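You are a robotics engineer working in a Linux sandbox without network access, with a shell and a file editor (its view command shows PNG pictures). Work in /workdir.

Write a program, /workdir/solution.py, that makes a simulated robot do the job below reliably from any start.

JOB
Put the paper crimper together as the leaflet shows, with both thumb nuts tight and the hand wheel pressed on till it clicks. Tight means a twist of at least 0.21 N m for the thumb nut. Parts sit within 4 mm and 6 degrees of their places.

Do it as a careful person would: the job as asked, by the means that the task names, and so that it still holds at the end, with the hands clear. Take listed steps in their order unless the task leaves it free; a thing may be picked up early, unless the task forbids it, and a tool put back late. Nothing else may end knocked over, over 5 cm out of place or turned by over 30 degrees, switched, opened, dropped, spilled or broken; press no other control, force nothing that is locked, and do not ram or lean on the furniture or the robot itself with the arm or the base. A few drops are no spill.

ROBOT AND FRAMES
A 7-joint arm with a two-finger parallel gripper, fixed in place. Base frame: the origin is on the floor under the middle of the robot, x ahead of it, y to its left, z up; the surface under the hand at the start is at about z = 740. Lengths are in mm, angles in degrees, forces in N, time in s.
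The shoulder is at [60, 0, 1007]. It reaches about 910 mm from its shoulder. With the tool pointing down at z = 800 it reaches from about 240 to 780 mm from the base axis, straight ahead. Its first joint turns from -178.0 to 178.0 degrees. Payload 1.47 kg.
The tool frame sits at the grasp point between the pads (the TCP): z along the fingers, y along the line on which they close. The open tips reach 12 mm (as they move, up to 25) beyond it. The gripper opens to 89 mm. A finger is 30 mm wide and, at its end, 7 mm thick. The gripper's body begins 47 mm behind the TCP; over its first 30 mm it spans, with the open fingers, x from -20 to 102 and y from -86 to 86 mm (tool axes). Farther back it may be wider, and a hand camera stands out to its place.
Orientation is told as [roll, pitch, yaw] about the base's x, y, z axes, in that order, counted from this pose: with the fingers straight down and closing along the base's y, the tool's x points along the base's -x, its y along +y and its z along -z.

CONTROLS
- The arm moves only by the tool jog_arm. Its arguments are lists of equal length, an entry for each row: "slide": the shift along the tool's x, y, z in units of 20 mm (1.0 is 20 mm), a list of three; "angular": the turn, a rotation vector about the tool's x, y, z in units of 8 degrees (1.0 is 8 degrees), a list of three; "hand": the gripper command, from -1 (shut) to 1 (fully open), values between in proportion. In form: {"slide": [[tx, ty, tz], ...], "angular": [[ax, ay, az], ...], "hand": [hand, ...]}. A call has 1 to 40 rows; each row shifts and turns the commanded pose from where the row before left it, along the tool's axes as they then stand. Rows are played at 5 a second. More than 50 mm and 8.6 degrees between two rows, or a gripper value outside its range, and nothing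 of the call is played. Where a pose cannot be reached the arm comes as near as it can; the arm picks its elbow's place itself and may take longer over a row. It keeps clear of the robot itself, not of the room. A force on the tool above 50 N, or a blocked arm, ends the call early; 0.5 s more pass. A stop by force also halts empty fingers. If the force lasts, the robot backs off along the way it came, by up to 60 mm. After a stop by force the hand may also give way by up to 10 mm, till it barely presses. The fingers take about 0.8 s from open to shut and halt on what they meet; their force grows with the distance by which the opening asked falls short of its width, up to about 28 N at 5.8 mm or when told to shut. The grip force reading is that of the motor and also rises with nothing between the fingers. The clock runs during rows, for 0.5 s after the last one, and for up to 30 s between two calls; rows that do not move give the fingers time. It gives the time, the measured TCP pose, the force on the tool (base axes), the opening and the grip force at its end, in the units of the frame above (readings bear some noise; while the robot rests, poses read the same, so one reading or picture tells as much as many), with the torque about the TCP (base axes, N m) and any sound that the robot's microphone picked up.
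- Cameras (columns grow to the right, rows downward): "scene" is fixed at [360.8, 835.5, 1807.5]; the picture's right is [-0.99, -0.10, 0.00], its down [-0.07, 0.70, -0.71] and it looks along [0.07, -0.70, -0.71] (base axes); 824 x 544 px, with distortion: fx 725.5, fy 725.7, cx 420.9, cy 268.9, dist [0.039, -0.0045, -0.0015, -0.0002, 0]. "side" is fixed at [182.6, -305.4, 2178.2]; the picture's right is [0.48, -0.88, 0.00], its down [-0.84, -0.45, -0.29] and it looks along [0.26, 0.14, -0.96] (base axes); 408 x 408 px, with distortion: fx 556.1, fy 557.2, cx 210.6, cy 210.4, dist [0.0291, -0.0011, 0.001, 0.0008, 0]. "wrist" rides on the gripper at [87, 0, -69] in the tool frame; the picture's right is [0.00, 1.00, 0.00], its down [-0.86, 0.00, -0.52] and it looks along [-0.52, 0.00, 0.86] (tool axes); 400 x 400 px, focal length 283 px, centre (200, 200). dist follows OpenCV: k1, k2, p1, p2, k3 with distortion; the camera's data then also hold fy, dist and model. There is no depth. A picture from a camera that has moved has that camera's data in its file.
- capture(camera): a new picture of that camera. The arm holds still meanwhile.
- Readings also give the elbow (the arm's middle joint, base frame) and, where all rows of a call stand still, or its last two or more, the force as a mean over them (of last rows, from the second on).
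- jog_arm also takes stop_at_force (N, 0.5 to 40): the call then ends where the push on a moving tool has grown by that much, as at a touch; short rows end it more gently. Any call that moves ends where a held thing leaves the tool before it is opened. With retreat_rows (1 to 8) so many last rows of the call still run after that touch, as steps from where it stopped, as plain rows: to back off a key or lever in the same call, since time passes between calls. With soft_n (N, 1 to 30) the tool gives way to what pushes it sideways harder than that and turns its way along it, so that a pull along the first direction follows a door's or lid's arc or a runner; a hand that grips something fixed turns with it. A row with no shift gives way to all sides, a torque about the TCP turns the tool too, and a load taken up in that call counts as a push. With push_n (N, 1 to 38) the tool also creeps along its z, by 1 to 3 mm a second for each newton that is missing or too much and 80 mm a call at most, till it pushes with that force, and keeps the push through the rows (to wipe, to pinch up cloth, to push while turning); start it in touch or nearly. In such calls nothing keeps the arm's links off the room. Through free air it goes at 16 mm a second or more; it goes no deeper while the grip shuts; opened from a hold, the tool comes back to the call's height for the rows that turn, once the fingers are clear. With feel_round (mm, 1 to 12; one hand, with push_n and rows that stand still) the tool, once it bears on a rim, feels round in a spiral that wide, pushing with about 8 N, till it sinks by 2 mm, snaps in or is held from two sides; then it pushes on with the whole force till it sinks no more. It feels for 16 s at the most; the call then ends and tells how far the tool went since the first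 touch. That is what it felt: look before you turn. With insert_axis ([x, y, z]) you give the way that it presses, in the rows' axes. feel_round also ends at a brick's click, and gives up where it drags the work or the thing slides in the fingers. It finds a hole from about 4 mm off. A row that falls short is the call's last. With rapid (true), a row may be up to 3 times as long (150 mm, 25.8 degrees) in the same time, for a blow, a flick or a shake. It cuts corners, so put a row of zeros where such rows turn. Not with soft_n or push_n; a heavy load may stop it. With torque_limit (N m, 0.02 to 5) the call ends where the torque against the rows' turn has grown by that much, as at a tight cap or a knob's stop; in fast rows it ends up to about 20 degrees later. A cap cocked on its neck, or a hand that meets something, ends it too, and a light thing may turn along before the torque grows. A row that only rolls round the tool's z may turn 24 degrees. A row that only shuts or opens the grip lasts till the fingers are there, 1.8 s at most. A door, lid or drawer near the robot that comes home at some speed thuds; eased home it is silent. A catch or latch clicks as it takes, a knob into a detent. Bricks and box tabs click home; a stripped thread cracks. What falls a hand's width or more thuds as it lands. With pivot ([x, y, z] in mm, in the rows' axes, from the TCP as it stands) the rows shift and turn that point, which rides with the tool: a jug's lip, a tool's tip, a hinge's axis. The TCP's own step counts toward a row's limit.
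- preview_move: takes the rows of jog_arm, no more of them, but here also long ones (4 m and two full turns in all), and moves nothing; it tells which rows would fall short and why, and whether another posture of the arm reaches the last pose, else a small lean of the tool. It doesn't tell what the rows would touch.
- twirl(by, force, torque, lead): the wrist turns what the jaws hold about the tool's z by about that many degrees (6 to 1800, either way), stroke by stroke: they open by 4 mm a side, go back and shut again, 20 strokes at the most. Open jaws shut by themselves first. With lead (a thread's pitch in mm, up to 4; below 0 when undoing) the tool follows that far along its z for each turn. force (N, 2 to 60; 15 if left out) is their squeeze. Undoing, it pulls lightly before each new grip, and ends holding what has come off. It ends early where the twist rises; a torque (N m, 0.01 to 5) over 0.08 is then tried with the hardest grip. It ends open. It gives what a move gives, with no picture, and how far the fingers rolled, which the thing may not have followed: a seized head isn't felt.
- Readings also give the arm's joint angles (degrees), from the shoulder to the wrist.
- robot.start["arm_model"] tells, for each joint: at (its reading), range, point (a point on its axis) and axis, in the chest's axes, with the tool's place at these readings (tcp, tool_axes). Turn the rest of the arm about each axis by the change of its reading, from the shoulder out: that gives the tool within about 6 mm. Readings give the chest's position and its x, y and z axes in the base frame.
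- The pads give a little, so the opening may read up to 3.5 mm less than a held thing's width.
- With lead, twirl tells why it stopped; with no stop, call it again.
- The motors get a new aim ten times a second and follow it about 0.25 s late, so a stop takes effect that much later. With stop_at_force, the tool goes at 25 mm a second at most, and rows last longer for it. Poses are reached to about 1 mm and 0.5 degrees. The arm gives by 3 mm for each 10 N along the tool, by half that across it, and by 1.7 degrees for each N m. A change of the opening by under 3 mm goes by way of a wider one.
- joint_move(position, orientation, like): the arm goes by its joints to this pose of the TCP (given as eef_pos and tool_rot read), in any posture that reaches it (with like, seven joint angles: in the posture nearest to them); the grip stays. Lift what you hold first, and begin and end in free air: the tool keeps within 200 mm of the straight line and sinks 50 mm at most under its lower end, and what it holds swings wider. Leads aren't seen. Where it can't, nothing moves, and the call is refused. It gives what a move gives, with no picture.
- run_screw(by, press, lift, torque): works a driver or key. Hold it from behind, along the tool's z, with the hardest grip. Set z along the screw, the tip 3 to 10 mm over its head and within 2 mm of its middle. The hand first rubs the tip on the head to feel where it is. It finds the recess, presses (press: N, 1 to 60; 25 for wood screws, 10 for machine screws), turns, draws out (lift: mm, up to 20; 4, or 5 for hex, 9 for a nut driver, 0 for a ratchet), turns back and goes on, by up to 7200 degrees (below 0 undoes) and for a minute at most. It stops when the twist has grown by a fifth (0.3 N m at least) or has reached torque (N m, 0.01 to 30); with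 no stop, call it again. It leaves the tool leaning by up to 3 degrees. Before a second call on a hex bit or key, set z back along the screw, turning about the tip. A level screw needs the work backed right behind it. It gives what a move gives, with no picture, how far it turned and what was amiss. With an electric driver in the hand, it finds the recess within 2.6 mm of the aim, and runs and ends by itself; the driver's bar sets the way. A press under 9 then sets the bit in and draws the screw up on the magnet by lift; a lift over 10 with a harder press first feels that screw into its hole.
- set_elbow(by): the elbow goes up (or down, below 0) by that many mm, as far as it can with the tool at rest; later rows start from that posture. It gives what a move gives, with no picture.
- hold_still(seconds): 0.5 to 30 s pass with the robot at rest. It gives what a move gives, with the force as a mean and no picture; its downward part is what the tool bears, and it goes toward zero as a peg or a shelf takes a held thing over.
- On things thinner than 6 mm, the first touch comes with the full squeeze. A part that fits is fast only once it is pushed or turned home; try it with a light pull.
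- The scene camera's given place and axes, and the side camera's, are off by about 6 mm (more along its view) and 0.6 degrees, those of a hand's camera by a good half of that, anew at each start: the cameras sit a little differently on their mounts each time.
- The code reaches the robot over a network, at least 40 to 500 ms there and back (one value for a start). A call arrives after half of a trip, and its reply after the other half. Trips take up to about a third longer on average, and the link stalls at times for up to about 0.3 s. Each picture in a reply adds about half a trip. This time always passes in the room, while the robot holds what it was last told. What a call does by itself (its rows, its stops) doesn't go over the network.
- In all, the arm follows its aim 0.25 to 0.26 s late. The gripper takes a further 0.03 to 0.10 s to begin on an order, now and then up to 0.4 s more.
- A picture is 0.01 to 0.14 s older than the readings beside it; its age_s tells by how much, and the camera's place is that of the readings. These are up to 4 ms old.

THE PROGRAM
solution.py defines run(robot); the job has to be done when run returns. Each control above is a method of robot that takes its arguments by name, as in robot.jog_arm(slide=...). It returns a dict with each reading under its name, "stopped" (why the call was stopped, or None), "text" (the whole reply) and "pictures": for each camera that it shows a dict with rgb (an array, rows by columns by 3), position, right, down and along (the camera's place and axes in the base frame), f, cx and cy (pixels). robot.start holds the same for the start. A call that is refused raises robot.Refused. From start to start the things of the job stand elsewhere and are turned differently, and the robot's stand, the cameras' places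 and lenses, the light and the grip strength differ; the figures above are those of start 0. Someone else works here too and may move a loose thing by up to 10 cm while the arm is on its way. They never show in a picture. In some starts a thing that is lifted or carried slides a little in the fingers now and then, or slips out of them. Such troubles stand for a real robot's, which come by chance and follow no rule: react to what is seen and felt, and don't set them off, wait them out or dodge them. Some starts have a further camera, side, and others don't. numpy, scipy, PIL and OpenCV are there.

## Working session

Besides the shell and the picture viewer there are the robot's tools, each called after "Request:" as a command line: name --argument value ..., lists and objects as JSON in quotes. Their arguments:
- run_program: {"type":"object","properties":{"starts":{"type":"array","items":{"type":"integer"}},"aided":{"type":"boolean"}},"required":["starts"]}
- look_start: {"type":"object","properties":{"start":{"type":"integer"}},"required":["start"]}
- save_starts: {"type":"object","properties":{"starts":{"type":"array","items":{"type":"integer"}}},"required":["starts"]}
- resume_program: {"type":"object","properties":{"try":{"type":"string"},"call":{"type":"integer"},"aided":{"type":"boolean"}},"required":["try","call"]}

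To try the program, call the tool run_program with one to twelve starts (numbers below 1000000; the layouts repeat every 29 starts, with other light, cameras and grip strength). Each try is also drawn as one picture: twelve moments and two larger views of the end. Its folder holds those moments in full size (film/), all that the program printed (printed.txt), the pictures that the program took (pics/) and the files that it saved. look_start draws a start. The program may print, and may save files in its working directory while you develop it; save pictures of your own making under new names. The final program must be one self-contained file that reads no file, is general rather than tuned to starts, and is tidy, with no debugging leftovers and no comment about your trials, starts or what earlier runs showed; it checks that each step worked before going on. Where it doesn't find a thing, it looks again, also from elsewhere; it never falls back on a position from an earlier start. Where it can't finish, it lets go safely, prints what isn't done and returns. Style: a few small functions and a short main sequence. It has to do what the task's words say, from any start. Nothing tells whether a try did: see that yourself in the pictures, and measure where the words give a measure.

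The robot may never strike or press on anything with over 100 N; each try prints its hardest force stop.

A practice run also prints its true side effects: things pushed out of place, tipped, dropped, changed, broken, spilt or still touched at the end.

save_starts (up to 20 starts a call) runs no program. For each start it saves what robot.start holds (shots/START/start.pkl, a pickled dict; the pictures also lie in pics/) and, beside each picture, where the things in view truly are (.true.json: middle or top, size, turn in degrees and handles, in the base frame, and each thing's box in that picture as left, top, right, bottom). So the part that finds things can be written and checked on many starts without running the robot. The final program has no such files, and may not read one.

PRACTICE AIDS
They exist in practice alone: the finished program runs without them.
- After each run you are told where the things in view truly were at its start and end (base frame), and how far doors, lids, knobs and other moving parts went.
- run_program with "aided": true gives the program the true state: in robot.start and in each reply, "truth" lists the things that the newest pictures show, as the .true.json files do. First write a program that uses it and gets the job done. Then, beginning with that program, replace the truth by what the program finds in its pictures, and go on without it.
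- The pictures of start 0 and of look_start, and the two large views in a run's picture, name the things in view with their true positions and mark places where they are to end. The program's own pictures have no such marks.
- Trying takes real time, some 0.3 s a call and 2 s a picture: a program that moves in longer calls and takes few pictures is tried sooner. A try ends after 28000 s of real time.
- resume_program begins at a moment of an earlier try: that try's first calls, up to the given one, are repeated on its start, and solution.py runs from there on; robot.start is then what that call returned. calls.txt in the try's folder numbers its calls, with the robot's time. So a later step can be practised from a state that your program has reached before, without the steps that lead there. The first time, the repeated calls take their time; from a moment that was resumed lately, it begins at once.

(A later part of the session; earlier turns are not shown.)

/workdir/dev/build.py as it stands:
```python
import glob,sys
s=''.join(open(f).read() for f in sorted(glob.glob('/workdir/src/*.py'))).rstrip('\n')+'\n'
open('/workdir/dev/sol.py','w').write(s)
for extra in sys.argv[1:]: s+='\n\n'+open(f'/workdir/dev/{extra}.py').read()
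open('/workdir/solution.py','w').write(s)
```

```bash
cd /workdir && cat src/60_work.py; cat dev/harness.py
```

```text
# ---------------------------------------------------------------- taking parts up and setting them down

@dataclass
class Grip:
    pose: np.ndarray    # of the tool, in the part's axes
    width: float        # of the part between the pads
    opening: float      # with which the fingers come
    cost: float = 0
    fitting: bool = False


def fitting_grips(step):
    """The grips from straight above with which a part can be fitted."""
    kind = step.kind
    yaws = range(0, 360, {NUT: 30, WHEEL: 360}.get(kind, 180))
    asides = (0, -16, 16) if kind.shape.high[0] > 50 else (0,)
    height = kind.tip + tip_reach(kind.width)
    tools = [(turn(z=yaw) @ shift(step.offset + x, 0, height) @ HOLD, abs(x) / 2) for yaw, x in product(yaws, asides)]
    return [Grip(tool, kind.width, kind.width + spare, cost + SPARE - spare, fitting=True)
            for (tool, cost), spare in product(tools, (SPARE, SPARE / 2))]


def stances(part):
    """Axes through a part's middle with y across two of its faces and z as near upright as may be."""
    sides = [turn(z=yaw) for yaw in range(0, 360, 30 if part.kind is NUT else 90)] + [ON_SIDE, inv(ON_SIDE)]
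    for y in [(part.pose @ side)[:3, 1] for side in sides]:
        if abs(y[2]) < .72:
            x = np.cross(y, UP) / norm(y[:2])
            yield pose(part.middle, np.c_[x, y, np.cross(x, y)])


def outer_faces(part, stance):
    """Points, one to 4 square mm, on the two faces of a part that are outermost along a stance's y."""
    corners = apply(inv(stance), part.corners)
    low, high = corners.min(0) + 1, corners.max(0) - 1
    grid = np.mgrid[low[0]:high[0]:2, low[2]:high[2]:2].reshape(2, -1).T
    faces = [apply(stance, np.insert(grid, 1, y, axis=1)) for y in (low[1], high[1])]
    return [face[part.distance(face) < 0] for face in faces]


def pad_area(face, tool, width):
    x, _, z = apply(inv(tool), face).T
    return 4 * np.sum((np.abs(x) < 15) & (z < tip_reach(width)))


def grips_across(part, skews, leans, backs, depths=(None,), spares=(SPARE, SPARE / 2)):
    """Grips across any two faces of a part, however it lies: past its middle, or at depths under its top."""
    for stance in stances(part):
        corners, faces = apply(inv(stance), part.corners), outer_faces(part, stance)
        top, width = corners[:, 2].max(), np.ptp(corners[:, 1])
        for skew, depth, lean, back in product(skews[:3] if part.kind is NUT else skews, depths, leans, backs):
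            span = np.ptp(apply(turn(z=-skew), corners)[:, 1])
            if span < min(width + 17, FULLY_OPEN - SPARE):
                tool = (stance @ turn(z=skew) @ shift(-back, 0, top - (depth or min(top + 10, 2 * top - 3)))
                        @ turn(y=-lean) @ HOLD @ shift(np.clip(lean / 2, -15, 15), 0, -tip_reach(width)))
                if (area := min(pad_area(face, tool, width) for face in faces)) > 30:
                    cost = abs(lean) / 5 + abs(skew) / 3 + abs(back + 2) / 2 + 20 * abs(tool[2, 1]) + 500 / area
                    yield from (Grip(inv(part.pose) @ tool, width, span + spare, cost + SPARE - spare) for spare in spares)


def carrying_grips(part):
    """Leaning, askew or at one end, the hand reaches farther and into narrower places."""
    skews = [0] + [s * skew for skew in range(8, 41, 8) for s in SIDES]
    return list(grips_across(part, skews, (0, 10, 17, 25, 35, 44, 52, 59, 63), (-2, 3, 7, -8)))


def pinching_grips(part):
    """With the very tips, the hand gets hold of what sticks out of a nook."""
    backs = np.linspace(-1, 1, 7) * min(part.shape.high[0] + 6, 27)
    return list(grips_across(part, (0, 8, -8), range(-20, 61, 20), backs, (7, 11, 16, 22), (SPARE, SPARE / 2, 4)))


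def landing(kind, tool, width):
    """The most upright way in which a part can be set down from a grip, and how far it then has to drop."""
    for rest in RESTS:
        hand = Thing(hand_shape(round(width)), lying_at(kind, (0, 0), 0, rest) @ tool)
        if hand.height > -9 and abs(hand.pose[2, 1]) < .6:
            break
    return rest, max(2.5 - hand.height, 0)


def onward_grips(part, step):
    """The grips that fit an upright part, or that tip a fallen one by a quarter turn toward upright."""
    if part.upright:
        return fitting_grips(step)
    return [grip for grip in grips_across(part, (0,), (58,), (-3, 0, 3))
            if landing(part.kind, grip.pose, grip.width)[0][2, 2] > part.pose[2, 2] + .5]


def choose_grip(bench, part, grips, least):
    """The grip that leaves the hand most room at the least cost, or None."""
    best, most = None, -np.inf
    for grip in sorted(grips, key=lambda grip: grip.cost):
        if 24 - grip.cost > most:
            tool = part.pose @ grip.pose
            room = bench.room(tool, grip.opening, part)
            merit = 2 * min(room, 12) - grip.cost - abs(heading(tool)) / 60
            if room > least and merit > most and bench.clearance(tool, grip.width, part, laden=False) > 0:
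                best, most = grip, merit
    return best


def take(bench, part, grip):
    """Grips a part, unless a close look shows that it lies otherwise than was thought."""
    arm, expected = bench.arm, part.corners
    arm.open(grip.opening)
    bench.travel(shift(z=LIFT) @ part.pose @ grip.pose)
    if not bench.recheck(part):
        raise Setback(f"the {part.kind.name} is no longer there")
    tool = part.pose @ grip.pose
    if np.abs(part.corners - expected).max() > 6 or bench.room(tool, grip.opening, part) < 0:
        return False
    if norm((arm.tool - tool)[:2, 3]) > 10 or arm.hand == 1:
        arm.open(grip.opening)
        bench.travel(shift(z=LIFT) @ tool)
    arm.move(shift(z=LIFT - 15) @ tool)
    if arm.slide(tool[:3, 3] + (0, 0, 1.5), touch=5):
        raise Setback(f"the fingers met something beside the {part.kind.name}")
    arm.move(tool)
    arm.open(0)
    error = apply(inv(tool), arm.tool[:3, 3])
    bench.held = Thing(part.shape, shift(-error[0], 0, -error[2]) @ inv(grip.pose), part.kind)
    bench.width, bench.origin = arm.opening, tool[:2, 3]
    if not grip.width - 4.5 < arm.opening < grip.opening - 1 or grip.fitting and not bench.note_hold():
        bench.held = None
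        arm.open(grip.opening)
        raise Setback(f"the fingers missed the {part.kind.name}")
    bench.loose.remove(part)
    return True


def lift(bench):
    if not (bench.arm.rise(bench.arm.tool[2, 3] + LIFT) and bench.holds):
        raise Setback(f"the {bench.held.kind.name} has not come up")


def find_place(bench, step):
    """A pose on the table for the held part from which the step can go on, and the tool's pose for it."""
    arm, held = bench.arm, bench.held
    rest, drop = landing(held.kind, inv(held.pose), arm.opening)

    def tool_for(part):
        return shift(z=drop) @ part.pose @ inv(held.pose)

    def effort(part):
        joints = arm.posture(tool_for(part))
        return np.inf if joints is None else np.abs(joints - arm.joints).max()

    for xy in bench.free_spots(held):
        parts = [Thing(held.shape, lying_at(held.kind, xy, yaw, rest), held.kind) for yaw in range(0, 360, 20)]
        for part in sorted(parts, key=effort)[:6 if rest is UPRIGHT else None]:
            if bench.room(tool_for(part), arm.opening + SPARE, laden=True) > 8 and (
                    held.kind is not step.kind or choose_grip(bench, part, onward_grips(part, step), 8)):
                return part, tool_for(part)
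    raise Unfinished(f"there is no room to set the {held.kind.name} down")


def let_go(bench, spare, z):
    """Opens the fingers a little and rises to a height."""
    arm, bench.held = bench.arm, None
    if arm.hand == -1:
        arm.open(arm.opening + spare)
    if not arm.rise(z):
        raise Unfinished("the hand is caught")


def set_down(bench, step):
    arm, (part, tool) = bench.arm, find_place(bench, step)
    bench.travel(shift(z=LIFT) @ tool)
    arm.slide(tool[:3, 3] + (0, 0, 15), touch=4)
    if arm.tool[2, 3] < tool[2, 3] + 30:
        arm.slide(tool[:3, 3] - (0, 0, .5), touch=3, stride=2)
    bench.loose.append(part)
    let_go(bench, SPARE, tool[2, 3] + LIFT)


def tip_over(bench, part):
    """Pushes the top of a part toward where its underside faces, so that it falls on that."""
    arm, corners = bench.arm, part.corners
    top, way = corners[corners[:, 2] > corners[:, 2].max() - 2].mean(0), turn(z=heading(-part.pose[:, 2:]))
    tools = [pose(top) @ way @ shift(-30, 0, tip_reach(0) - 6) @ turn(z=yaw) @ HOLD for yaw in range(0, 360, 45)]
    if grip := choose_grip(bench, part, [Grip(inv(part.pose) @ tool, 0, 0) for tool in tools], 3):
        tool = part.pose @ grip.pose
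        arm.open(0)
        bench.travel(shift(z=LIFT) @ tool)
        if not arm.slide(tool[:3, 3], touch=4):
            arm.slide(tool[:3, 3] + 28 * way[:3, 0], touch=4)
        bench.loose.remove(part)


def next_grip(bench, step, parts):
    """A part and a grip to go on with, or else one to bring it near or to move a neighbour away with."""
    beside = [other for other in bench.loose if other not in parts and any(gap(other, part) < 20 for part in parts)]
    choices = [*product([part for part in parts if part.kind is step.kind], [partial(onward_grips, step=step)]),
               *product([part for part in parts + beside if part.height < 8], [carrying_grips]),
               *product(parts, [pinching_grips])]
    for least, (part, grips) in product((3, 0), choices):
        if grip := choose_grip(bench, part, grips(part), least):
            return part, grip
    return parts[0], None


def fetch(bench, step):
    """Clears the frame of what has fallen on it, and ends with the step's part in a grip for fitting."""
    for _ in range(12):
        parts = sorted((part for part in bench.loose if part.kind is step.kind), key=lambda part: norm(part.middle))
        if not (parts := list(filter(bench.on_frame, bench.loose)) or parts):
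            raise Setback(f"no {step.kind.name} is to be seen")
        on_edge = parts[0].kind is BRIDGE and abs(parts[0].pose[2, 1]) > .45 and parts[0].height < 2
        part, grip = (parts[0], None) if on_edge else next_grip(bench, step, parts)
        if grip is None:
            if not part.upright:
                tip_over(bench, part)
            break
        if take(bench, part, grip):
            if grip.fitting:
                return
            lift(bench)
            set_down(bench, step)
    raise Setback(f"the {step.kind.name} could not be gripped")


# ---------------------------------------------------------------- fitting parts

TIGHT = .32         # N m that the nuts are twisted with
PITCH = .8
OVER_FRAME = TABLE + 155


def put_in(bench, step):
    """Brings the held part over its seat and lowers it in, feeling for the way if it catches."""
    arm = bench.arm
    seats = [bench.frame @ step.seat @ turn(z=yaw) for yaw in range(0, 360, step.kind.symmetry)]
    seat = min(seats, key=lambda seat: abs(heading(seat @ inv(bench.held.pose))))

    def tool_at(height):
        return shift(z=height) @ seat @ inv(bench.held.pose)

    def is_in():
        return arm.tool[2, 3] < tool_at(step.short + 4.2)[2, 3]

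    lift(bench)
    bench.travel(tool_at(128 - step.seat[2, 3]))
    bench.check_hold()
    arm.move(tool_at(step.entry + 8))
    arm.move(tool_at(step.entry + 2))
    bench.check_hold()
    arm.move(tool_at(step.entry - 3))
    if arm.force[2] < 4:
        arm.slide(tool_at(step.short - 1.5)[:3, 3], touch=6)
    if bench.holds and not is_in():
        arm.rise(arm.tool[2, 3] + 3)
        arm.jog(np.zeros((3, 6)), push_n=8, feel_round=4)
    if not (bench.holds and is_in()):
        raise Setback(f"the {step.kind.name} does not go in")


def screw_on(bench, step):
    arm, seat = bench.arm, bench.frame @ step.seat
    if not sits_in(bench.in_hand(arm.tool)[0], shift(z=5) @ seat):
        put_in(bench, step)
    home, bench.held = seat @ inv(bench.held.pose), None
    if not any(arm.twirl(TIGHT, PITCH * (arm.tool[2, 3] > home[2, 3] - 1)) for _ in range(5)):
        raise Unfinished("a thumb nut does not get tight")


def press_on(bench, step):
    """Pushes the wheel along the shaft till it clicks, and draws the roller back to the middle."""
    arm, seat = bench.arm, bench.frame @ step.seat

    def move_to(out):
        arm.move(seat @ shift(x=out) @ inv(bench.held.pose))
        return abs(arm.force @ seat[:3, 0])

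    lift(bench)
    bench.travel(seat @ shift(step.entry + 20, 0, 25) @ inv(bench.held.pose))
    bench.check_hold()
    move_to(step.entry + 8)
    bench.check_hold()
    for out in range(step.entry + 4, -24, -2):
        push = move_to(out)
        if (clicked := "snap" in arm.reading["text"]) or push > 20:
            break
    if not clicked:
        move_to(step.entry + 8)
        raise Setback("the hand wheel does not click")
    move_to(0)


def sits_in(part, seat):
    """Whether a part is within 3.5 mm and 6 degrees of a seat."""
    twins = (part.pose @ turn(z=yaw) for yaw in range(0, 360, 3 if part.kind is NUT else part.kind.symmetry))
    angle = min(norm(untwist(inv(seat) @ T)[3:]) for T in twins)
    return angle < 6 and norm(part.middle - apply(seat, part.shape.middle)) < 3.5


def is_seated(bench, step):
    """Looks at a seat from its own side of the frame, and tells if the part is in it."""
    kind, seat = step.kind, bench.frame @ step.seat
    y = round(apply(step.seat, kind.shape.middle)[1])
    view = bench.look_from(bench.frame @ turn(z=np.copysign(90, y)) @ shift(abs(y) + 20, 0, 150) @ HOLD)
    yaws = (0, 10, 20) if kind is NUT else (0,)
    part = best_part([view], kind, [fit([view], kind.shape, seat @ turn(z=yaw), IN_SEAT) for yaw in yaws])
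    return part.score > .45 and sits_in(part, seat)


# ---------------------------------------------------------------- the job

@dataclass(eq=False)
class Step:
    kind: Kind
    fit: object         # how it is done
    seat: np.ndarray    # the part's pose in the frame's axes
    entry: int          # how far short of its seat the part first meets a narrow fit
    short: float = 0    # how far short of its seat the hand stops
    offset: float = 0   # where the part is held along its x, so that the hand clears the frame


STEPS = [*(Step(BLOCK, put_in, shift(0, s * 50, 18), 69, short=7) for s in SIDES),
         Step(DRIVE, put_in, shift(z=26.6) @ turn(z=90), 19),
         *(Step(BLOCK, put_in, shift(0, s * 50, 46), 41) for s in SIDES),
         Step(ROLLER, put_in, shift(z=54.6) @ turn(z=90), 19),
         *(Step(GUIDE, put_in, shift(s * 43, 0, 44), 9, offset=s * 5) for s in SIDES),
         Step(BRIDGE, put_in, shift(z=75) @ turn(z=90), 20),
         *(Step(NUT, screw_on, shift(*stud, 95), 12, short=6) for stud in STUDS),
         Step(WHEEL, press_on, shift(0, -81, 22.6) @ turn(z=-90), 14, offset=6)]


def free_hand(bench, step):
    """Rises from wherever the hand is and sets down what it holds; it lets go of what is stuck."""
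    if bench.holds and bench.arm.rise(OVER_FRAME):
        set_down(bench, step)
    else:
        let_go(bench, 9, OVER_FRAME)


def recover(bench, step, is_fast):
    """Frees the hand and looks for what has moved or fallen; tells if the step's part sits in its seat after all."""
    near, seat = bench.arm.tool[:2, 3], bench.frame @ step.seat
    guesses = [shift(z=z) @ seat for z in (0, 6, 14, 24)]
    way = [] if bench.origin is None else np.linspace(bench.origin, near, 2, endpoint=False)
    free_hand(bench, step)
    bench.inspect(near, step.kind, guesses)
    bench.survey(near)
    for xy in (bench.frame[:2, 3], *way, *(rest.middle[:2] for rest in bench.rest)):
        if step.kind in bench.missing():
            bench.inspect(xy, step.kind, guesses)
    seated = [part for part in bench.loose if is_fast and part.kind is step.kind and sits_in(part, seat)]
    bench.loose = [part for part in bench.loose if part not in seated]
    return bool(seated)


def carry_out(bench, step):
    """Does one step, and after a setback begins it again."""
    trouble, is_fast = None, step.fit is put_in
    for _ in range(14):
        try:
            if not (trouble and recover(bench, step, is_fast)):
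                fetch(bench, step)
                step.fit(bench, step)
                is_fast = True
                let_go(bench, 9, OVER_FRAME)
                if not is_seated(bench, step):
                    raise Setback(f"the {step.kind.name} is not in its place")
            bench.fitted[step] = Thing(step.kind.shape, bench.frame @ step.seat, step.kind)
            return
        except Setback as setback:
            trouble = setback
    raise Unfinished(trouble)


def review(bench, bridge):
    """A last look at the paper guides, which come off easily; to put one back, the bridge plate has to go."""
    for step in [step for step in bench.fitted if step.kind is GUIDE]:
        guide = bench.fitted.pop(step)
        if is_seated(bench, step):
            bench.fitted[step] = guide
    if GUIDE in bench.missing():
        bench.loose.append(bench.fitted.pop(bridge))


def steps_left(bench):
    return [step for step in STEPS if step not in bench.fitted]


def run(robot):
    bench, step = Bench(robot), STEPS[0]
    try:
        bench.explore()
        for _ in range(len(STEPS) + 6):
            for step in steps_left(bench)[:1]:
                carry_out(bench, step)
                if step.kind is BRIDGE:
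                    review(bench, step)
    except (Setback, Unfinished, robot.Refused) as trouble:
        print(f"Stopped: {trouble}.")
    with suppress(Setback, Unfinished, robot.Refused):
        free_hand(bench, step)
        bench.travel(looking_down(500, 0))
    left = ", ".join(step.kind.name for step in steps_left(bench))
    print(f"Not fitted: {left}." if left else "The paper crimper is put together.")
# ======== dev harness
import warnings; warnings.simplefilter('ignore', UserWarning)
import time as _time, pickle as _pickle, traceback as _tb
np.set_printoptions(suppress=True, precision=2, linewidth=220, legacy='1.25')
_LOG, _N, _BENCH, _VIEWS, _LAST, _TRUTH = [], [0], [], [], [0], [[]]
def log(*a):
    with open('log.txt', 'a') as f: print(*a, file=f)
def _p(T):
    e = Rotation.from_matrix(T[:3, :3]).as_euler('xyz', degrees=True); return np.r_[T[:3, 3], e].round(1)
_STATES = {}
_nm = lambda t: t.kind.name if t.kind else next(k for k in ('FRAME', 'WALL', 'LEAFLET', 'ROLLER_REST') if globals()[k] is t.shape)
def _snap():
    if _BENCH:
        b = _BENCH[0]; L = lambda T: None if T is None else T.tolist()
        nm = _nm
        _STATES[_N[0]] = dict(mount=L(b.arm.mount), frame=L(b.frame), wall=b.wall and float(b.wall), hand=b.arm.hand, aim=L(b.arm.aim), offset=L(b.arm.camera_offset),
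            held=b.held and (nm(b.held), L(b.held.pose)), gripped=b.gripped and (None, nm(b.gripped), L(b.gripped.pose), float(b.gripped.score)), fitted=[(nm(t), L(t.pose)) for t in b.fitted.values()], width=b.width, **{k: [(nm(t), L(t.pose)) for t in getattr(b, k)] for k in ('fixed', 'rest', 'loose')})
def restore(robot):
    s = _STATE; robot.start = dict(robot.start); robot.start.setdefault('arm_model', _MODEL); robot.start['chest position'] = _CHEST
    robot.start['pictures'] = {'wrist': dict(position=[0, 0, 0], right=[1, 0, 0], down=[0, 1, 0], along=[0, 0, 1])}
    if 'eef_pos' not in robot.start: robot.start.update(robot.hold_still(seconds=.5), pictures=robot.start['pictures'])
    b = Bench(robot); K = {k.name: k for k in KINDS}; A = np.array
    mk = lambda n, T: Thing(K[n].shape, A(T), K[n]) if n in K else Thing(globals()[n], A(T))
    b.arm.mount, b.frame, b.wall, b.arm.hand, b.arm.aim, b.arm.camera_offset = A(s['mount']), A(s['frame']), s['wall'], s['hand'], A(s['aim']), A(s['offset'])
    b.held = s['held'] and mk(*s['held'])
    b.surveys = 1
    if g := s.get('gripped'): b.gripped = mk(g[1], g[2]); b.gripped.score = g[3]
    for k in ('fixed', 'rest', 'loose', 'fitted'): setattr(b, k, [mk(*t) for t in s.get(k, [])])
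    b.fitted = dict(zip(STEPS, b.fitted)); b.width = s.get('width')
    return b
class _Robot:
    def __init__(s, r): s.r = r; s.start = r.start; s.Refused = r.Refused
    def __getattr__(s, name):
        def call(**kw):
            _snap(); out = getattr(s.r, name)(**kw); _N[0] += 1
            if name == 'capture':
                _TRUTH[0] = out.get('truth') or []
                if isinstance(_TRUTH[0], dict): _TRUTH[0] = _TRUTH[0].get('things', [])
                return out
            if name == 'jog_arm':
                d = f"{len(kw['slide'])}x{(np.sum(kw['slide'], 0) * 20).round(1)} w{(kw['hand'][-1] + 1) * 44.45:.0f} " + str({k: v for k, v in kw.items() if k not in ('slide', 'angular', 'hand')} or '')
            elif name == 'joint_move': d = f"err {(np.array(out['eef_pos']) - kw['position']).round(1)}"
            else: d = str(kw)
            known = ('time', 'eef_pos', 'tool_rot', 'force', 'wrist_torque', 'gripper_width', 'grip_force', 'joint angles', 'elbow', 'chest')
            extra = [l.split('; the commanded')[0] for l in out['text'].split('\n') if l and not l.startswith(known + ('joints allow', 'mean force'))]
            log(f"#{_N[0]} t{out['time']:.0f} {name[:5]} {d} -> {out['eef_pos']} {out['tool_rot']} F{out['force']} w{out['gripper_width']}", *extra, '' if name != 'twirl' else out['wrist_torque'])
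            return out
        return call
def _wrap(owner, name, show):
    f = getattr(owner, name) if not isinstance(owner, dict) else owner[name]
    def g(*a, **k):
        t = _time.process_time(); r = f(*a, **k)
        s = show(r, *a, **k)
        if s is not None: log(f'   @{_N[0]} {name}', s)
        return r
    if isinstance(owner, dict): owner[name] = g
    else: setattr(owner, name, g)
def _keep(v, *a, **k):
    b = _BENCH[0]; _LAST[0] = v
    _VIEWS.append(dict(n=_N[0], truth=_TRUTH[0], fixed=[(_nm(t), t.pose) for t in b.fixed], tool=v.tool, mount=v.mount, opening=v.opening, frame=b.frame, f=v.focal,
                       held=b.held and (b.held.kind.name, b.held.pose), fitted=[(t.kind.name, t.pose) for t in b.fitted.values()], loose=[(t.kind and t.kind.name, t.pose) for t in b.loose]))
_wrap(Bench, '__init__', lambda r, b, *a: _BENCH.append(b))
_wrap(Arm, 'look', _keep)
_wrap(Bench, 'explore', lambda r, b: f'mount {untwist(inv(CAMERA_MOUNT) @ b.arm.mount)} frame {_p(b.frame)} wall {b.wall:.0f} leaflets {[_p(t.pose)[[0,1,5]] for t in b.fixed[2:]]}')
_wrap(Bench, 'note_parts', lambda r, b, *a, **k: ' '.join(f'{t.kind.name.split()[-1]}{t.middle[:2].round().astype(int)}{t.score:.2f}{"" if t.upright else "F"}' for t in b.loose if t.kind) + f' MISSING {[k.name for k in b.missing()]}')
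_wrap(Bench, 'recheck', lambda r, b, p: f'{r} {p.kind.name} {_p(p.pose)} up {p.pose[2, 2]:.0f}' + _near(p))
def _near(p):
    t = min((t for t in _TRUTH[0] if t['name'] == p.kind.name), key=lambda t: norm(t['centre'] - p.middle), default=None)
    return f" TRUE err {(t['centre'] - p.middle).round(1)} tilt {t['tilt']}" if t else ''
def _truth(b):
    tr = [t for t in _TRUTH[0] if t['name'] == b.held.kind.name]; v = _LAST[0]
    if not tr: return ''
    t = min(tr, key=lambda t: norm(t['centre'] - v.tool[:3, 3])); return f" TRUE {apply(inv(v.tool), t['centre']).round(1)} tilt {t['tilt']}"
_wrap(Bench, 'note_hold', lambda r, b: f'{r} {b.held.kind.name} {b.held.middle} s{b.gripped.score:.2f}' + _truth(b))
_wrap(Bench, 'check_hold', lambda r, b: f'{b.held.middle}' + _truth(b))
_G = globals()
_wrap(_G, 'choose_grip', lambda r, b, p, g, l: None if l == 8 else f'{p.kind.name} {_p(p.pose)} of {len(g)} -> {r and (_p(p.pose @ r.pose @ FINGERS_DOWN), round(r.width), round(b.room(p.pose @ r.pose, r.opening, p), 1))}')
_wrap(_G, 'fetch', lambda r, b, s: f'----- holds {s.kind.name}')
_wrap(_G, 'set_down', lambda r, b, s: f'----- SETDOWN {b.loose[-1].kind.name} {_p(b.loose[-1].pose)}')
_wrap(_G, 'sits_in', lambda r, p, s: f'{r} {p.kind.name} {untwist(inv(s) @ p.pose)} s{p.score:.2f}')
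_wrap(_G, 'carry_out', lambda r, b, s: f'===== True {s.kind.name}')
_wrap(_G, 'find_stray', lambda r, v, k, spot, g: f'STRAY {k.name} spot {apply(inv(_BENCH[0].frame), spot).round()}' + (f' -> {apply(inv(_BENCH[0].frame), r.middle).round()} up {r.pose[2, 2]:.2f} s{r.score:.2f}' + _near(r) if r else ''))
_wrap(_G, 'review', lambda r, b, s: f'REVIEW {len(b.fitted)}')
_wrap(_G, 'tip_over', lambda r, b, p: f'TIPOVER {p.kind.name} {p not in b.loose}')
def _setback(self, *a): log(f'   @{_N[0]} !!!!! SETBACK', *a)
Setback.__init__ = _setback
_run = globals().get('experiment', run)
def run(robot):
    try: _run(_Robot(robot))
    except Exception as e:
        log(_tb.format_exc()); print('ERR', repr(e)[:200])
    _snap(); _pickle.dump(_VIEWS, open('views.pkl', 'wb')); _pickle.dump((_STATES, robot.start.get('arm_model'), robot.start.get('chest position')), open('states.pkl', 'wb'))
```

```bash
cd /workdir && python dev/build.py harness && python -c "import solution"
```

```text
(no output)
```

Request:
run_program --starts '[224,225,226,227,228,229,230,231]' --aided true

```text
start 224: the program ran to its end; ended at 418 s after 273 calls; force stops 0; side effects: cr nut0 is still touched; picture: runs/019_start224/film.png
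truly, at the start (base frame, mm): bearing block middle [778.0, 69.0, 754.0], turned -155.0 degrees; bearing block middle [619.0, 59.0, 754.0], turned -102.0 degrees; bearing block middle [619.0, -47.0, 754.0], turned 34.0 degrees; bearing block middle [675.0, 70.0, 754.0], turned -125.0 degrees; drive roller middle [483.0, -20.0, 761.0], turned -148.0 degrees; top roller middle [532.0, 22.0, 761.0], turned -148.0 degrees; paper guide middle [422.0, -148.0, 748.0], turned 109.0 degrees; paper guide middle [634.0, -345.0, 748.0], turned 58.0 degrees; bridge plate middle [494.0, -372.0, 750.0], turned -147.0 degrees; thumb nut middle [499.0, -248.0, 747.0], turned 16.0 degrees; thumb nut middle [752.0, -506.0, 747.0], turned -103.0 degrees; hand wheel middle [719.0, -428.0, 758.0], turned 99.0 degrees; black straw middle [473.0, 213.0, 745.0], turned -91.0 degrees; black straw middle [520.0, 221.0, 745.0], turned -88.0 degrees; roller rest middle [504.0, 5.0, 751.0], turned -58.0 degrees; blue straw middle [567.0, 215.0, 745.0], turned -91.0 degrees
truly, at the end (base frame, mm): bearing block middle [618.0, -211.0, 800.0], turned 90.0 degrees; bearing block middle [618.0, -210.0, 772.0], turned -90.0 degrees; bearing block middle [618.0, -110.0, 772.0], turned -90.0 degrees; bearing block middle [618.0, -110.0, 800.0], turned -90.0 degrees; drive roller middle [619.0, -170.0, 780.0], turned -180.0 degrees; top roller middle [618.0, -159.0, 808.0], turned 0.0 degrees; paper guide middle [662.0, -160.0, 792.0], turned 90.0 degrees; paper guide middle [576.0, -160.0, 792.0], turned 90.0 degrees; bridge plate middle [619.0, -160.0, 825.0], turned -90.0 degrees; thumb nut middle [499.0, -248.0, 748.0], turned 16.0 degrees; thumb nut middle [752.0, -506.0, 747.0], turned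 -103.0 degrees; hand wheel middle [719.0, -428.0, 758.0], turned 99.0 degrees; roller rest middle [505.0, 5.0, 751.0], turned -58.0 degrees; leaflet middle [858.0, -182.0, 873.0], turned -89.0 degrees
ERR AttributeError("'NoneType' object has no attribute 'symmetry'")

start 225: the program ran to its end; ended at 592 s after 325 calls; force stops 0; side effects: cr nut1 is still touched; picture: runs/019_start225/film.png
truly, at the start (base frame, mm): bearing block middle [519.0, -110.0, 754.0], turned -63.0 degrees; bearing block middle [576.0, -102.0, 754.0], turned 41.0 degrees; bearing block middle [584.0, -210.0, 754.0], turned 123.0 degrees; bearing block middle [419.0, -41.0, 754.0], turned 151.0 degrees; drive roller middle [610.0, 58.0, 761.0], turned 166.0 degrees; top roller middle [674.0, 52.0, 761.0], turned 166.0 degrees; paper guide middle [605.0, -327.0, 748.0], turned -44.0 degrees; paper guide middle [772.0, -476.0, 748.0], turned -57.0 degrees; bridge plate middle [653.0, -428.0, 750.0], turned -166.0 degrees; thumb nut middle [680.0, -268.0, 747.0], turned -58.0 degrees; thumb nut middle [498.0, -239.0, 747.0], turned -103.0 degrees; hand wheel middle [884.0, -291.0, 758.0], turned 128.0 degrees
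truly, at the end (base frame, mm): bearing block middle [668.0, -160.0, 772.0], turned -90.0 degrees; bearing block middle [668.0, -60.0, 800.0], turned -90.0 degrees; bearing block middle [668.0, -160.0, 800.0], turned -90.0 degrees; bearing block middle [669.0, -60.0, 772.0], turned 90.0 degrees; drive roller middle [669.0, -120.0, 780.0], turned 180.0 degrees; top roller middle [668.0, -109.0, 808.0], turned 0.0 degrees; paper guide middle [712.0, -110.0, 792.0], turned -90.0 degrees; paper guide middle [626.0, -110.0, 792.0], turned -90.0 degrees; bridge plate middle [668.0, -110.0, 825.0], turned 90.0 degrees; thumb nut middle [680.0, -268.0, 747.0], turned -58.0 degrees; thumb nut middle [498.0, -238.0, 748.0], turned -104.0 degrees; hand wheel middle [884.0, -291.0, 758.0], turned 128.0 degrees; roller rest middle [642.0, 60.0, 751.0], turned -104.0 degrees; leaflet middle [877.0, -20.0, 873.0], turned -77.0 degrees
ERR AttributeError("'NoneType' object has no attribute 'symmetry'")

start 226: the program ran to its end; ended at 413 s after 263 calls; force stops 0; side effects: cr nut0 is still touched; picture: runs/019_start226/film.png
truly, at the start (base frame, mm): bearing block middle [539.0, -35.0, 754.0], turned 46.0 degrees; bearing block middle [625.0, -148.0, 754.0], turned -57.0 degrees; bearing block middle [774.0, -108.0, 754.0], turned -164.0 degrees; bearing block middle [479.0, 0.0, 754.0], turned 160.0 degrees; drive roller middle [593.0, 179.0, 761.0], turned 158.0 degrees; top roller middle [656.0, 163.0, 761.0], turned 158.0 degrees; paper guide middle [717.0, -176.0, 748.0], turned 130.0 degrees; paper guide middle [603.0, -294.0, 748.0], turned 100.0 degrees; bridge plate middle [476.0, -162.0, 750.0], turned 74.0 degrees; thumb nut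 middle [678.0, -332.0, 747.0], turned 12.0 degrees; thumb nut middle [765.0, -42.0, 747.0], turned 4.0 degrees; hand wheel middle [794.0, -210.0, 758.0], turned 106.0 degrees; roller rest middle [626.0, 176.0, 751.0], turned -112.0 degrees; black straw middle [523.0, 363.0, 745.0], turned -91.0 degrees; black straw middle [570.0, 371.0, 745.0], turned -88.0 degrees; blue straw middle [617.0, 365.0, 745.0], turned -91.0 degrees
truly, at the end (base frame, mm): bearing block middle [668.0, -60.0, 772.0], turned 91.0 degrees; bearing block middle [668.0, 40.0, 800.0], turned 90.0 degrees; bearing block middle [668.0, -60.0, 800.0], turned 90.0 degrees; bearing block middle [668.0, 40.0, 772.0], turned 90.0 degrees; drive roller middle [668.0, -20.0, 780.0], turned 180.0 degrees; top roller middle [668.0, -10.0, 808.0], turned 180.0 degrees; paper guide middle [624.0, -10.0, 792.0], turned 90.0 degrees; paper guide middle [712.0, -10.0, 792.0], turned 90.0 degrees; bridge plate middle [668.0, -9.0, 825.0], turned 90.0 degrees; thumb nut middle [678.0, -331.0, 748.0], turned 13.0 degrees; thumb nut middle [765.0, -42.0, 747.0], turned 4.0 degrees; hand wheel middle [794.0, -210.0, 758.0], turned 106.0 degrees; leaflet middle [923.0, 44.0, 873.0], turned -91.0 degrees
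ERR AttributeError("'NoneType' object has no attribute 'symmetry'")

start 227: the program ran to its end; ended at 525 s after 354 calls; force stops 0; side effects: cr nut1 is still touched; picture: runs/019_start227/film.png
truly, at the start (base frame, mm): bearing block middle [699.0, 49.0, 754.0], turned 137.0 degrees; bearing block middle [417.0, 131.0, 754.0], turned -88.0 degrees; bearing block middle [696.0, 134.0, 754.0], turned 47.0 degrees; bearing block middle [762.0, 198.0, 754.0], turned 67.0 degrees; drive roller middle [527.0, 141.0, 761.0], turned 174.0 degrees; top roller middle [591.0, 144.0, 761.0], turned 174.0 degrees; paper guide middle [718.0, -188.0, 748.0], turned 77.0 degrees; paper guide middle [494.0, -205.0, 748.0], turned 152.0 degrees; bridge plate middle [555.0, -353.0, 750.0], turned -54.0 degrees; thumb nut middle [635.0, -193.0, 747.0], turned 17.0 degrees; thumb nut middle [458.0, -62.0, 747.0], turned 26.0 degrees; hand wheel middle [672.0, -363.0, 758.0], turned 78.0 degrees; roller rest middle [559.0, 148.0, 751.0], turned -96.0 degrees; black straw middle [473.0, 313.0, 745.0], turned -91.0 degrees
truly, at the end (base frame, mm): bearing block middle [618.0, -10.0, 800.0], turned 90.0 degrees; bearing block middle [618.0, -10.0, 772.0], turned -90.0 degrees; bearing block middle [618.0, -110.0, 772.0], turned 90.0 degrees; bearing block middle [618.0, -110.0, 800.0], turned 90.0 degrees; drive roller middle [618.0, -70.0, 780.0], turned 180.0 degrees; top roller middle [618.0, -60.0, 808.0], turned 0.0 degrees; paper guide middle [576.0, -60.0, 792.0], turned 90.0 degrees; paper guide middle [662.0, -60.0, 792.0], turned 90.0 degrees; bridge plate middle [618.0, -60.0, 825.0], turned 90.0 degrees; thumb nut middle [635.0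, -193.0, 747.0], turned 17.0 degrees; thumb nut middle [458.0, -62.0, 748.0], turned 26.0 degrees; hand wheel middle [672.0, -363.0, 758.0], turned 78.0 degrees; roller rest middle [559.0, 148.0, 751.0], turned -96.0 degrees; black straw middle [473.0, 313.0, 745.0], turned -91.0 degrees; black straw middle [520.0, 321.0, 745.0], turned -88.0 degrees; blue straw middle [567.0, 315.0, 745.0], turned -91.0 degrees
ERR AttributeError("'NoneType' object has no attribute 'symmetry'")

start 228: the program ran to its end; ended at 486 s after 324 calls; force stops 0; side effects: cr nut0 is still touched; picture: runs/019_start228/film.png
truly, at the start (base frame, mm): bearing block middle [745.0, 105.0, 754.0], turned -41.0 degrees; bearing block middle [513.0, 229.0, 754.0], turned -92.0 degrees; bearing block middle [499.0, 179.0, 754.0], turned -27.0 degrees; bearing block middle [723.0, 62.0, 754.0], turned -79.0 degrees; drive roller middle [572.0, 350.0, 761.0], turned 167.0 degrees; top roller middle [637.0, 346.0, 761.0], turned 167.0 degrees; paper guide middle [778.0, -191.0, 748.0], turned 110.0 degrees; paper guide middle [469.0, 77.0, 748.0], turned 93.0 degrees; bridge plate middle [574.0, -7.0, 750.0], turned -36.0 degrees; thumb nut middle [544.0, -184.0, 747.0], turned -93.0 degrees; thumb nut middle [742.0, 235.0, 747.0], turned -145.0 degrees; hand wheel middle [680.0, -159.0, 758.0], turned 92.0 degrees
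truly, at the end (base frame, mm): bearing block middle [619.0, 91.0, 800.0], turned 90.0 degrees; bearing block middle [618.0, 90.0, 772.0], turned 90.0 degrees; bearing block middle [618.0, 191.0, 772.0], turned -90.0 degrees; bearing block middle [619.0, 191.0, 800.0], turned -90.0 degrees; drive roller middle [617.0, 130.0, 780.0], turned 180.0 degrees; top roller middle [618.0, 141.0, 808.0], turned -180.0 degrees; paper guide middle [575.0, 141.0, 792.0], turned 90.0 degrees; paper guide middle [661.0, 140.0, 792.0], turned 90.0 degrees; bridge plate middle [619.0, 141.0, 825.0], turned 90.0 degrees; thumb nut middle [544.0, -184.0, 747.0], turned -93.0 degrees; thumb nut middle [742.0, 235.0, 747.0], turned -145.0 degrees; hand wheel middle [680.0, -159.0, 758.0], turned 92.0 degrees
ERR AttributeError("'NoneType' object has no attribute 'symmetry'")

start 229: the program ran to its end; ended at 4063 s after 1228 calls; force stops 0; side effects: cr nut1 is still touched; picture: runs/019_start229/film.png
truly, at the start (base frame, mm): bearing block middle [752.0, 169.0, 754.0], turned -97.0 degrees; bearing block middle [730.0, 20.0, 754.0], turned 49.0 degrees; bearing block middle [548.0, -87.0, 754.0], turned -81.0 degrees; bearing block middle [701.0, 294.0, 754.0], turned -123.0 degrees; drive roller middle [401.0, 193.0, 761.0], turned 180.0 degrees; top roller middle [465.0, 202.0, 761.0], turned 180.0 degrees; paper guide middle [741.0, 81.0, 748.0], turned 88.0 degrees; paper guide middle [352.0, -100.0, 748.0], turned 143.0 degrees; bridge plate middle [671.0, -121.0, 750.0], turned 142.0 degrees; thumb nut middle [866.0, -224.0, 747.0], turned 15.0 degrees; thumb nut middle [450.0, -17.0, 747.0], turned 6.0 degrees; hand wheel middle [617.0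, -252.0, 758.0], turned 130.0 degrees; black straw middle [473.0, 413.0, 745.0], turned -91.0 degrees; roller rest middle [432.0, 202.0, 751.0], turned -90.0 degrees; black straw middle [520.0, 421.0, 745.0], turned -88.0 degrees; blue straw middle [567.0, 415.0, 745.0], turned -91.0 degrees
truly, at the end (base frame, mm): bearing block middle [618.0, -9.0, 800.0], turned 90.0 degrees; bearing block middle [618.0, -10.0, 772.0], turned 90.0 degrees; bearing block middle [618.0, 90.0, 772.0], turned -89.0 degrees; bearing block middle [618.0, 91.0, 800.0], turned -90.0 degrees; drive roller middle [618.0, 30.0, 780.0], turned -180.0 degrees; top roller middle [618.0, 40.0, 808.0], turned 0.0 degrees; paper guide middle [662.0, 40.0, 792.0], turned 90.0 degrees; paper guide middle [576.0, 40.0, 792.0], turned 90.0 degrees; bridge plate middle [618.0, 40.0, 825.0], turned 90.0 degrees; thumb nut middle [866.0, -224.0, 747.0], turned 15.0 degrees; thumb nut middle [450.0, -17.0, 748.0], turned 6.0 degrees; hand wheel middle [617.0, -252.0, 758.0], turned 130.0 degrees; roller rest middle [433.0, 202.0, 751.0], turned -90.0 degrees; leaflet middle [882.0, 40.0, 873.0], turned -90.0 degrees; black straw middle [473.0, 413.0, 745.0], turned -91.0 degrees; black straw middle [520.0, 421.0, 745.0], turned -88.0 degrees
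ERR AttributeError("'NoneType' object has no attribute 'symmetry'")

start 230: the program ran to its end; ended at 385 s after 259 calls; force stops 0; side effects: cr nut0 is still touched; picture: runs/019_start230/film.png
truly, at the start (base frame, mm): bearing block middle [511.0, 27.0, 754.0], turned -65.0 degrees; bearing block middle [528.0, -225.0, 754.0], turned -25.0 degrees; bearing block middle [741.0, 8.0, 754.0], turned -94.0 degrees; bearing block middle [380.0, 88.0, 754.0], turned 142.0 degrees; drive roller middle [600.0, 103.0, 761.0], turned 155.0 degrees; top roller middle [663.0, 85.0, 761.0], turned 155.0 degrees; paper guide middle [584.0, -477.0, 748.0], turned -121.0 degrees; paper guide middle [610.0, -250.0, 748.0], turned 111.0 degrees; bridge plate middle [397.0, -144.0, 750.0], turned 114.0 degrees; thumb nut middle [675.0, -14.0, 747.0], turned -140.0 degrees; thumb nut middle [662.0, -431.0, 747.0], turned -155.0 degrees; hand wheel middle [745.0, -300.0, 758.0], turned 92.0 degrees; roller rest middle [633.0, 99.0, 751.0], turned -115.0 degrees; black straw middle [473.0, 263.0, 745.0], turned -91.0 degrees
truly, at the end (base frame, mm): bearing block middle [618.0, -160.0, 772.0], turned -90.0 degrees; bearing block middle [618.0, -60.0, 800.0], turned 90.0 degrees; bearing block middle [618.0, -160.0, 800.0], turned -90.0 degrees; bearing block middle [618.0, -60.0, 772.0], turned 89.0 degrees; drive roller middle [618.0, -119.0, 780.0], turned 180.0 degrees; top roller middle [618.0, -110.0, 808.0], turned 180.0 degrees; paper guide middle [575.0, -110.0, 792.0], turned -90.0 degrees; paper guide middle [661.0, -109.0, 792.0], turned -90.0 degrees; bridge plate middle [619.0, -110.0, 825.0], turned -90.0 degrees; thumb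 nut middle [675.0, -13.0, 748.0], turned -140.0 degrees; thumb nut middle [662.0, -431.0, 747.0], turned -155.0 degrees; hand wheel middle [745.0, -300.0, 758.0], turned 92.0 degrees; roller rest middle [633.0, 98.0, 751.0], turned -115.0 degrees; leaflet middle [882.0, -110.0, 873.0], turned -90.0 degrees; teal straw middle [614.0, 261.0, 745.0], turned -90.0 degrees; purple straw middle [661.0, 270.0, 745.0], turned -88.0 degrees
ERR AttributeError("'NoneType' object has no attribute 'symmetry'")

start 231: the program ran to its end; ended at 850 s after 412 calls; force stops 0; side effects: cr nut1 is still touched; picture: runs/019_start231/film.png
truly, at the start (base frame, mm): bearing block middle [463.0, -90.0, 754.0], turned -84.0 degrees; bearing block middle [678.0, -7.0, 754.0], turned -174.0 degrees; bearing block middle [731.0, -261.0, 754.0], turned -141.0 degrees; bearing block middle [362.0, -58.0, 754.0], turned 148.0 degrees; drive roller middle [540.0, 86.0, 761.0], turned 178.0 degrees; top roller middle [604.0, 94.0, 761.0], turned 178.0 degrees; paper guide middle [461.0, -13.0, 748.0], turned 157.0 degrees; paper guide middle [405.0, -293.0, 748.0], turned 71.0 degrees; bridge plate middle [422.0, -176.0, 750.0], turned 21.0 degrees; thumb nut middle [790.0, -441.0, 747.0], turned 110.0 degrees; thumb nut middle [716.0, -114.0, 747.0], turned -1.0 degrees; hand wheel middle [595.0, -243.0, 758.0], turned 105.0 degrees; black straw middle [473.0, 263.0, 745.0], turned -91.0 degrees; black straw middle [520.0, 271.0, 745.0], turned -88.0 degrees; blue straw middle [567.0, 265.0, 745.0], turned -91.0 degrees; wooden bead middle [470.0, 368.0, 747.0], turned 0.0 degrees
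truly, at the end (base frame, mm): bearing block middle [618.0, -60.0, 800.0], turned 90.0 degrees; bearing block middle [618.0, -60.0, 772.0], turned -90.0 degrees; bearing block middle [618.0, -160.0, 800.0], turned -90.0 degrees; bearing block middle [618.0, -160.0, 772.0], turned 91.0 degrees; drive roller middle [618.0, -120.0, 780.0], turned 180.0 degrees; top roller middle [618.0, -110.0, 808.0], turned 0.0 degrees; paper guide middle [661.0, -110.0, 792.0], turned 90.0 degrees; paper guide middle [575.0, -110.0, 792.0], turned 90.0 degrees; bridge plate middle [618.0, -110.0, 825.0], turned -90.0 degrees; thumb nut middle [790.0, -441.0, 747.0], turned 110.0 degrees; thumb nut middle [681.0, -234.0, 747.0], turned -15.0 degrees; hand wheel middle [595.0, -243.0, 758.0], turned 105.0 degrees; leaflet middle [877.0, -145.0, 873.0], turned -91.0 degrees; roller rest middle [572.0, 95.0, 751.0], turned -92.0 degrees
ERR AttributeError("'NoneType' object has no attribute 'symmetry'")
```

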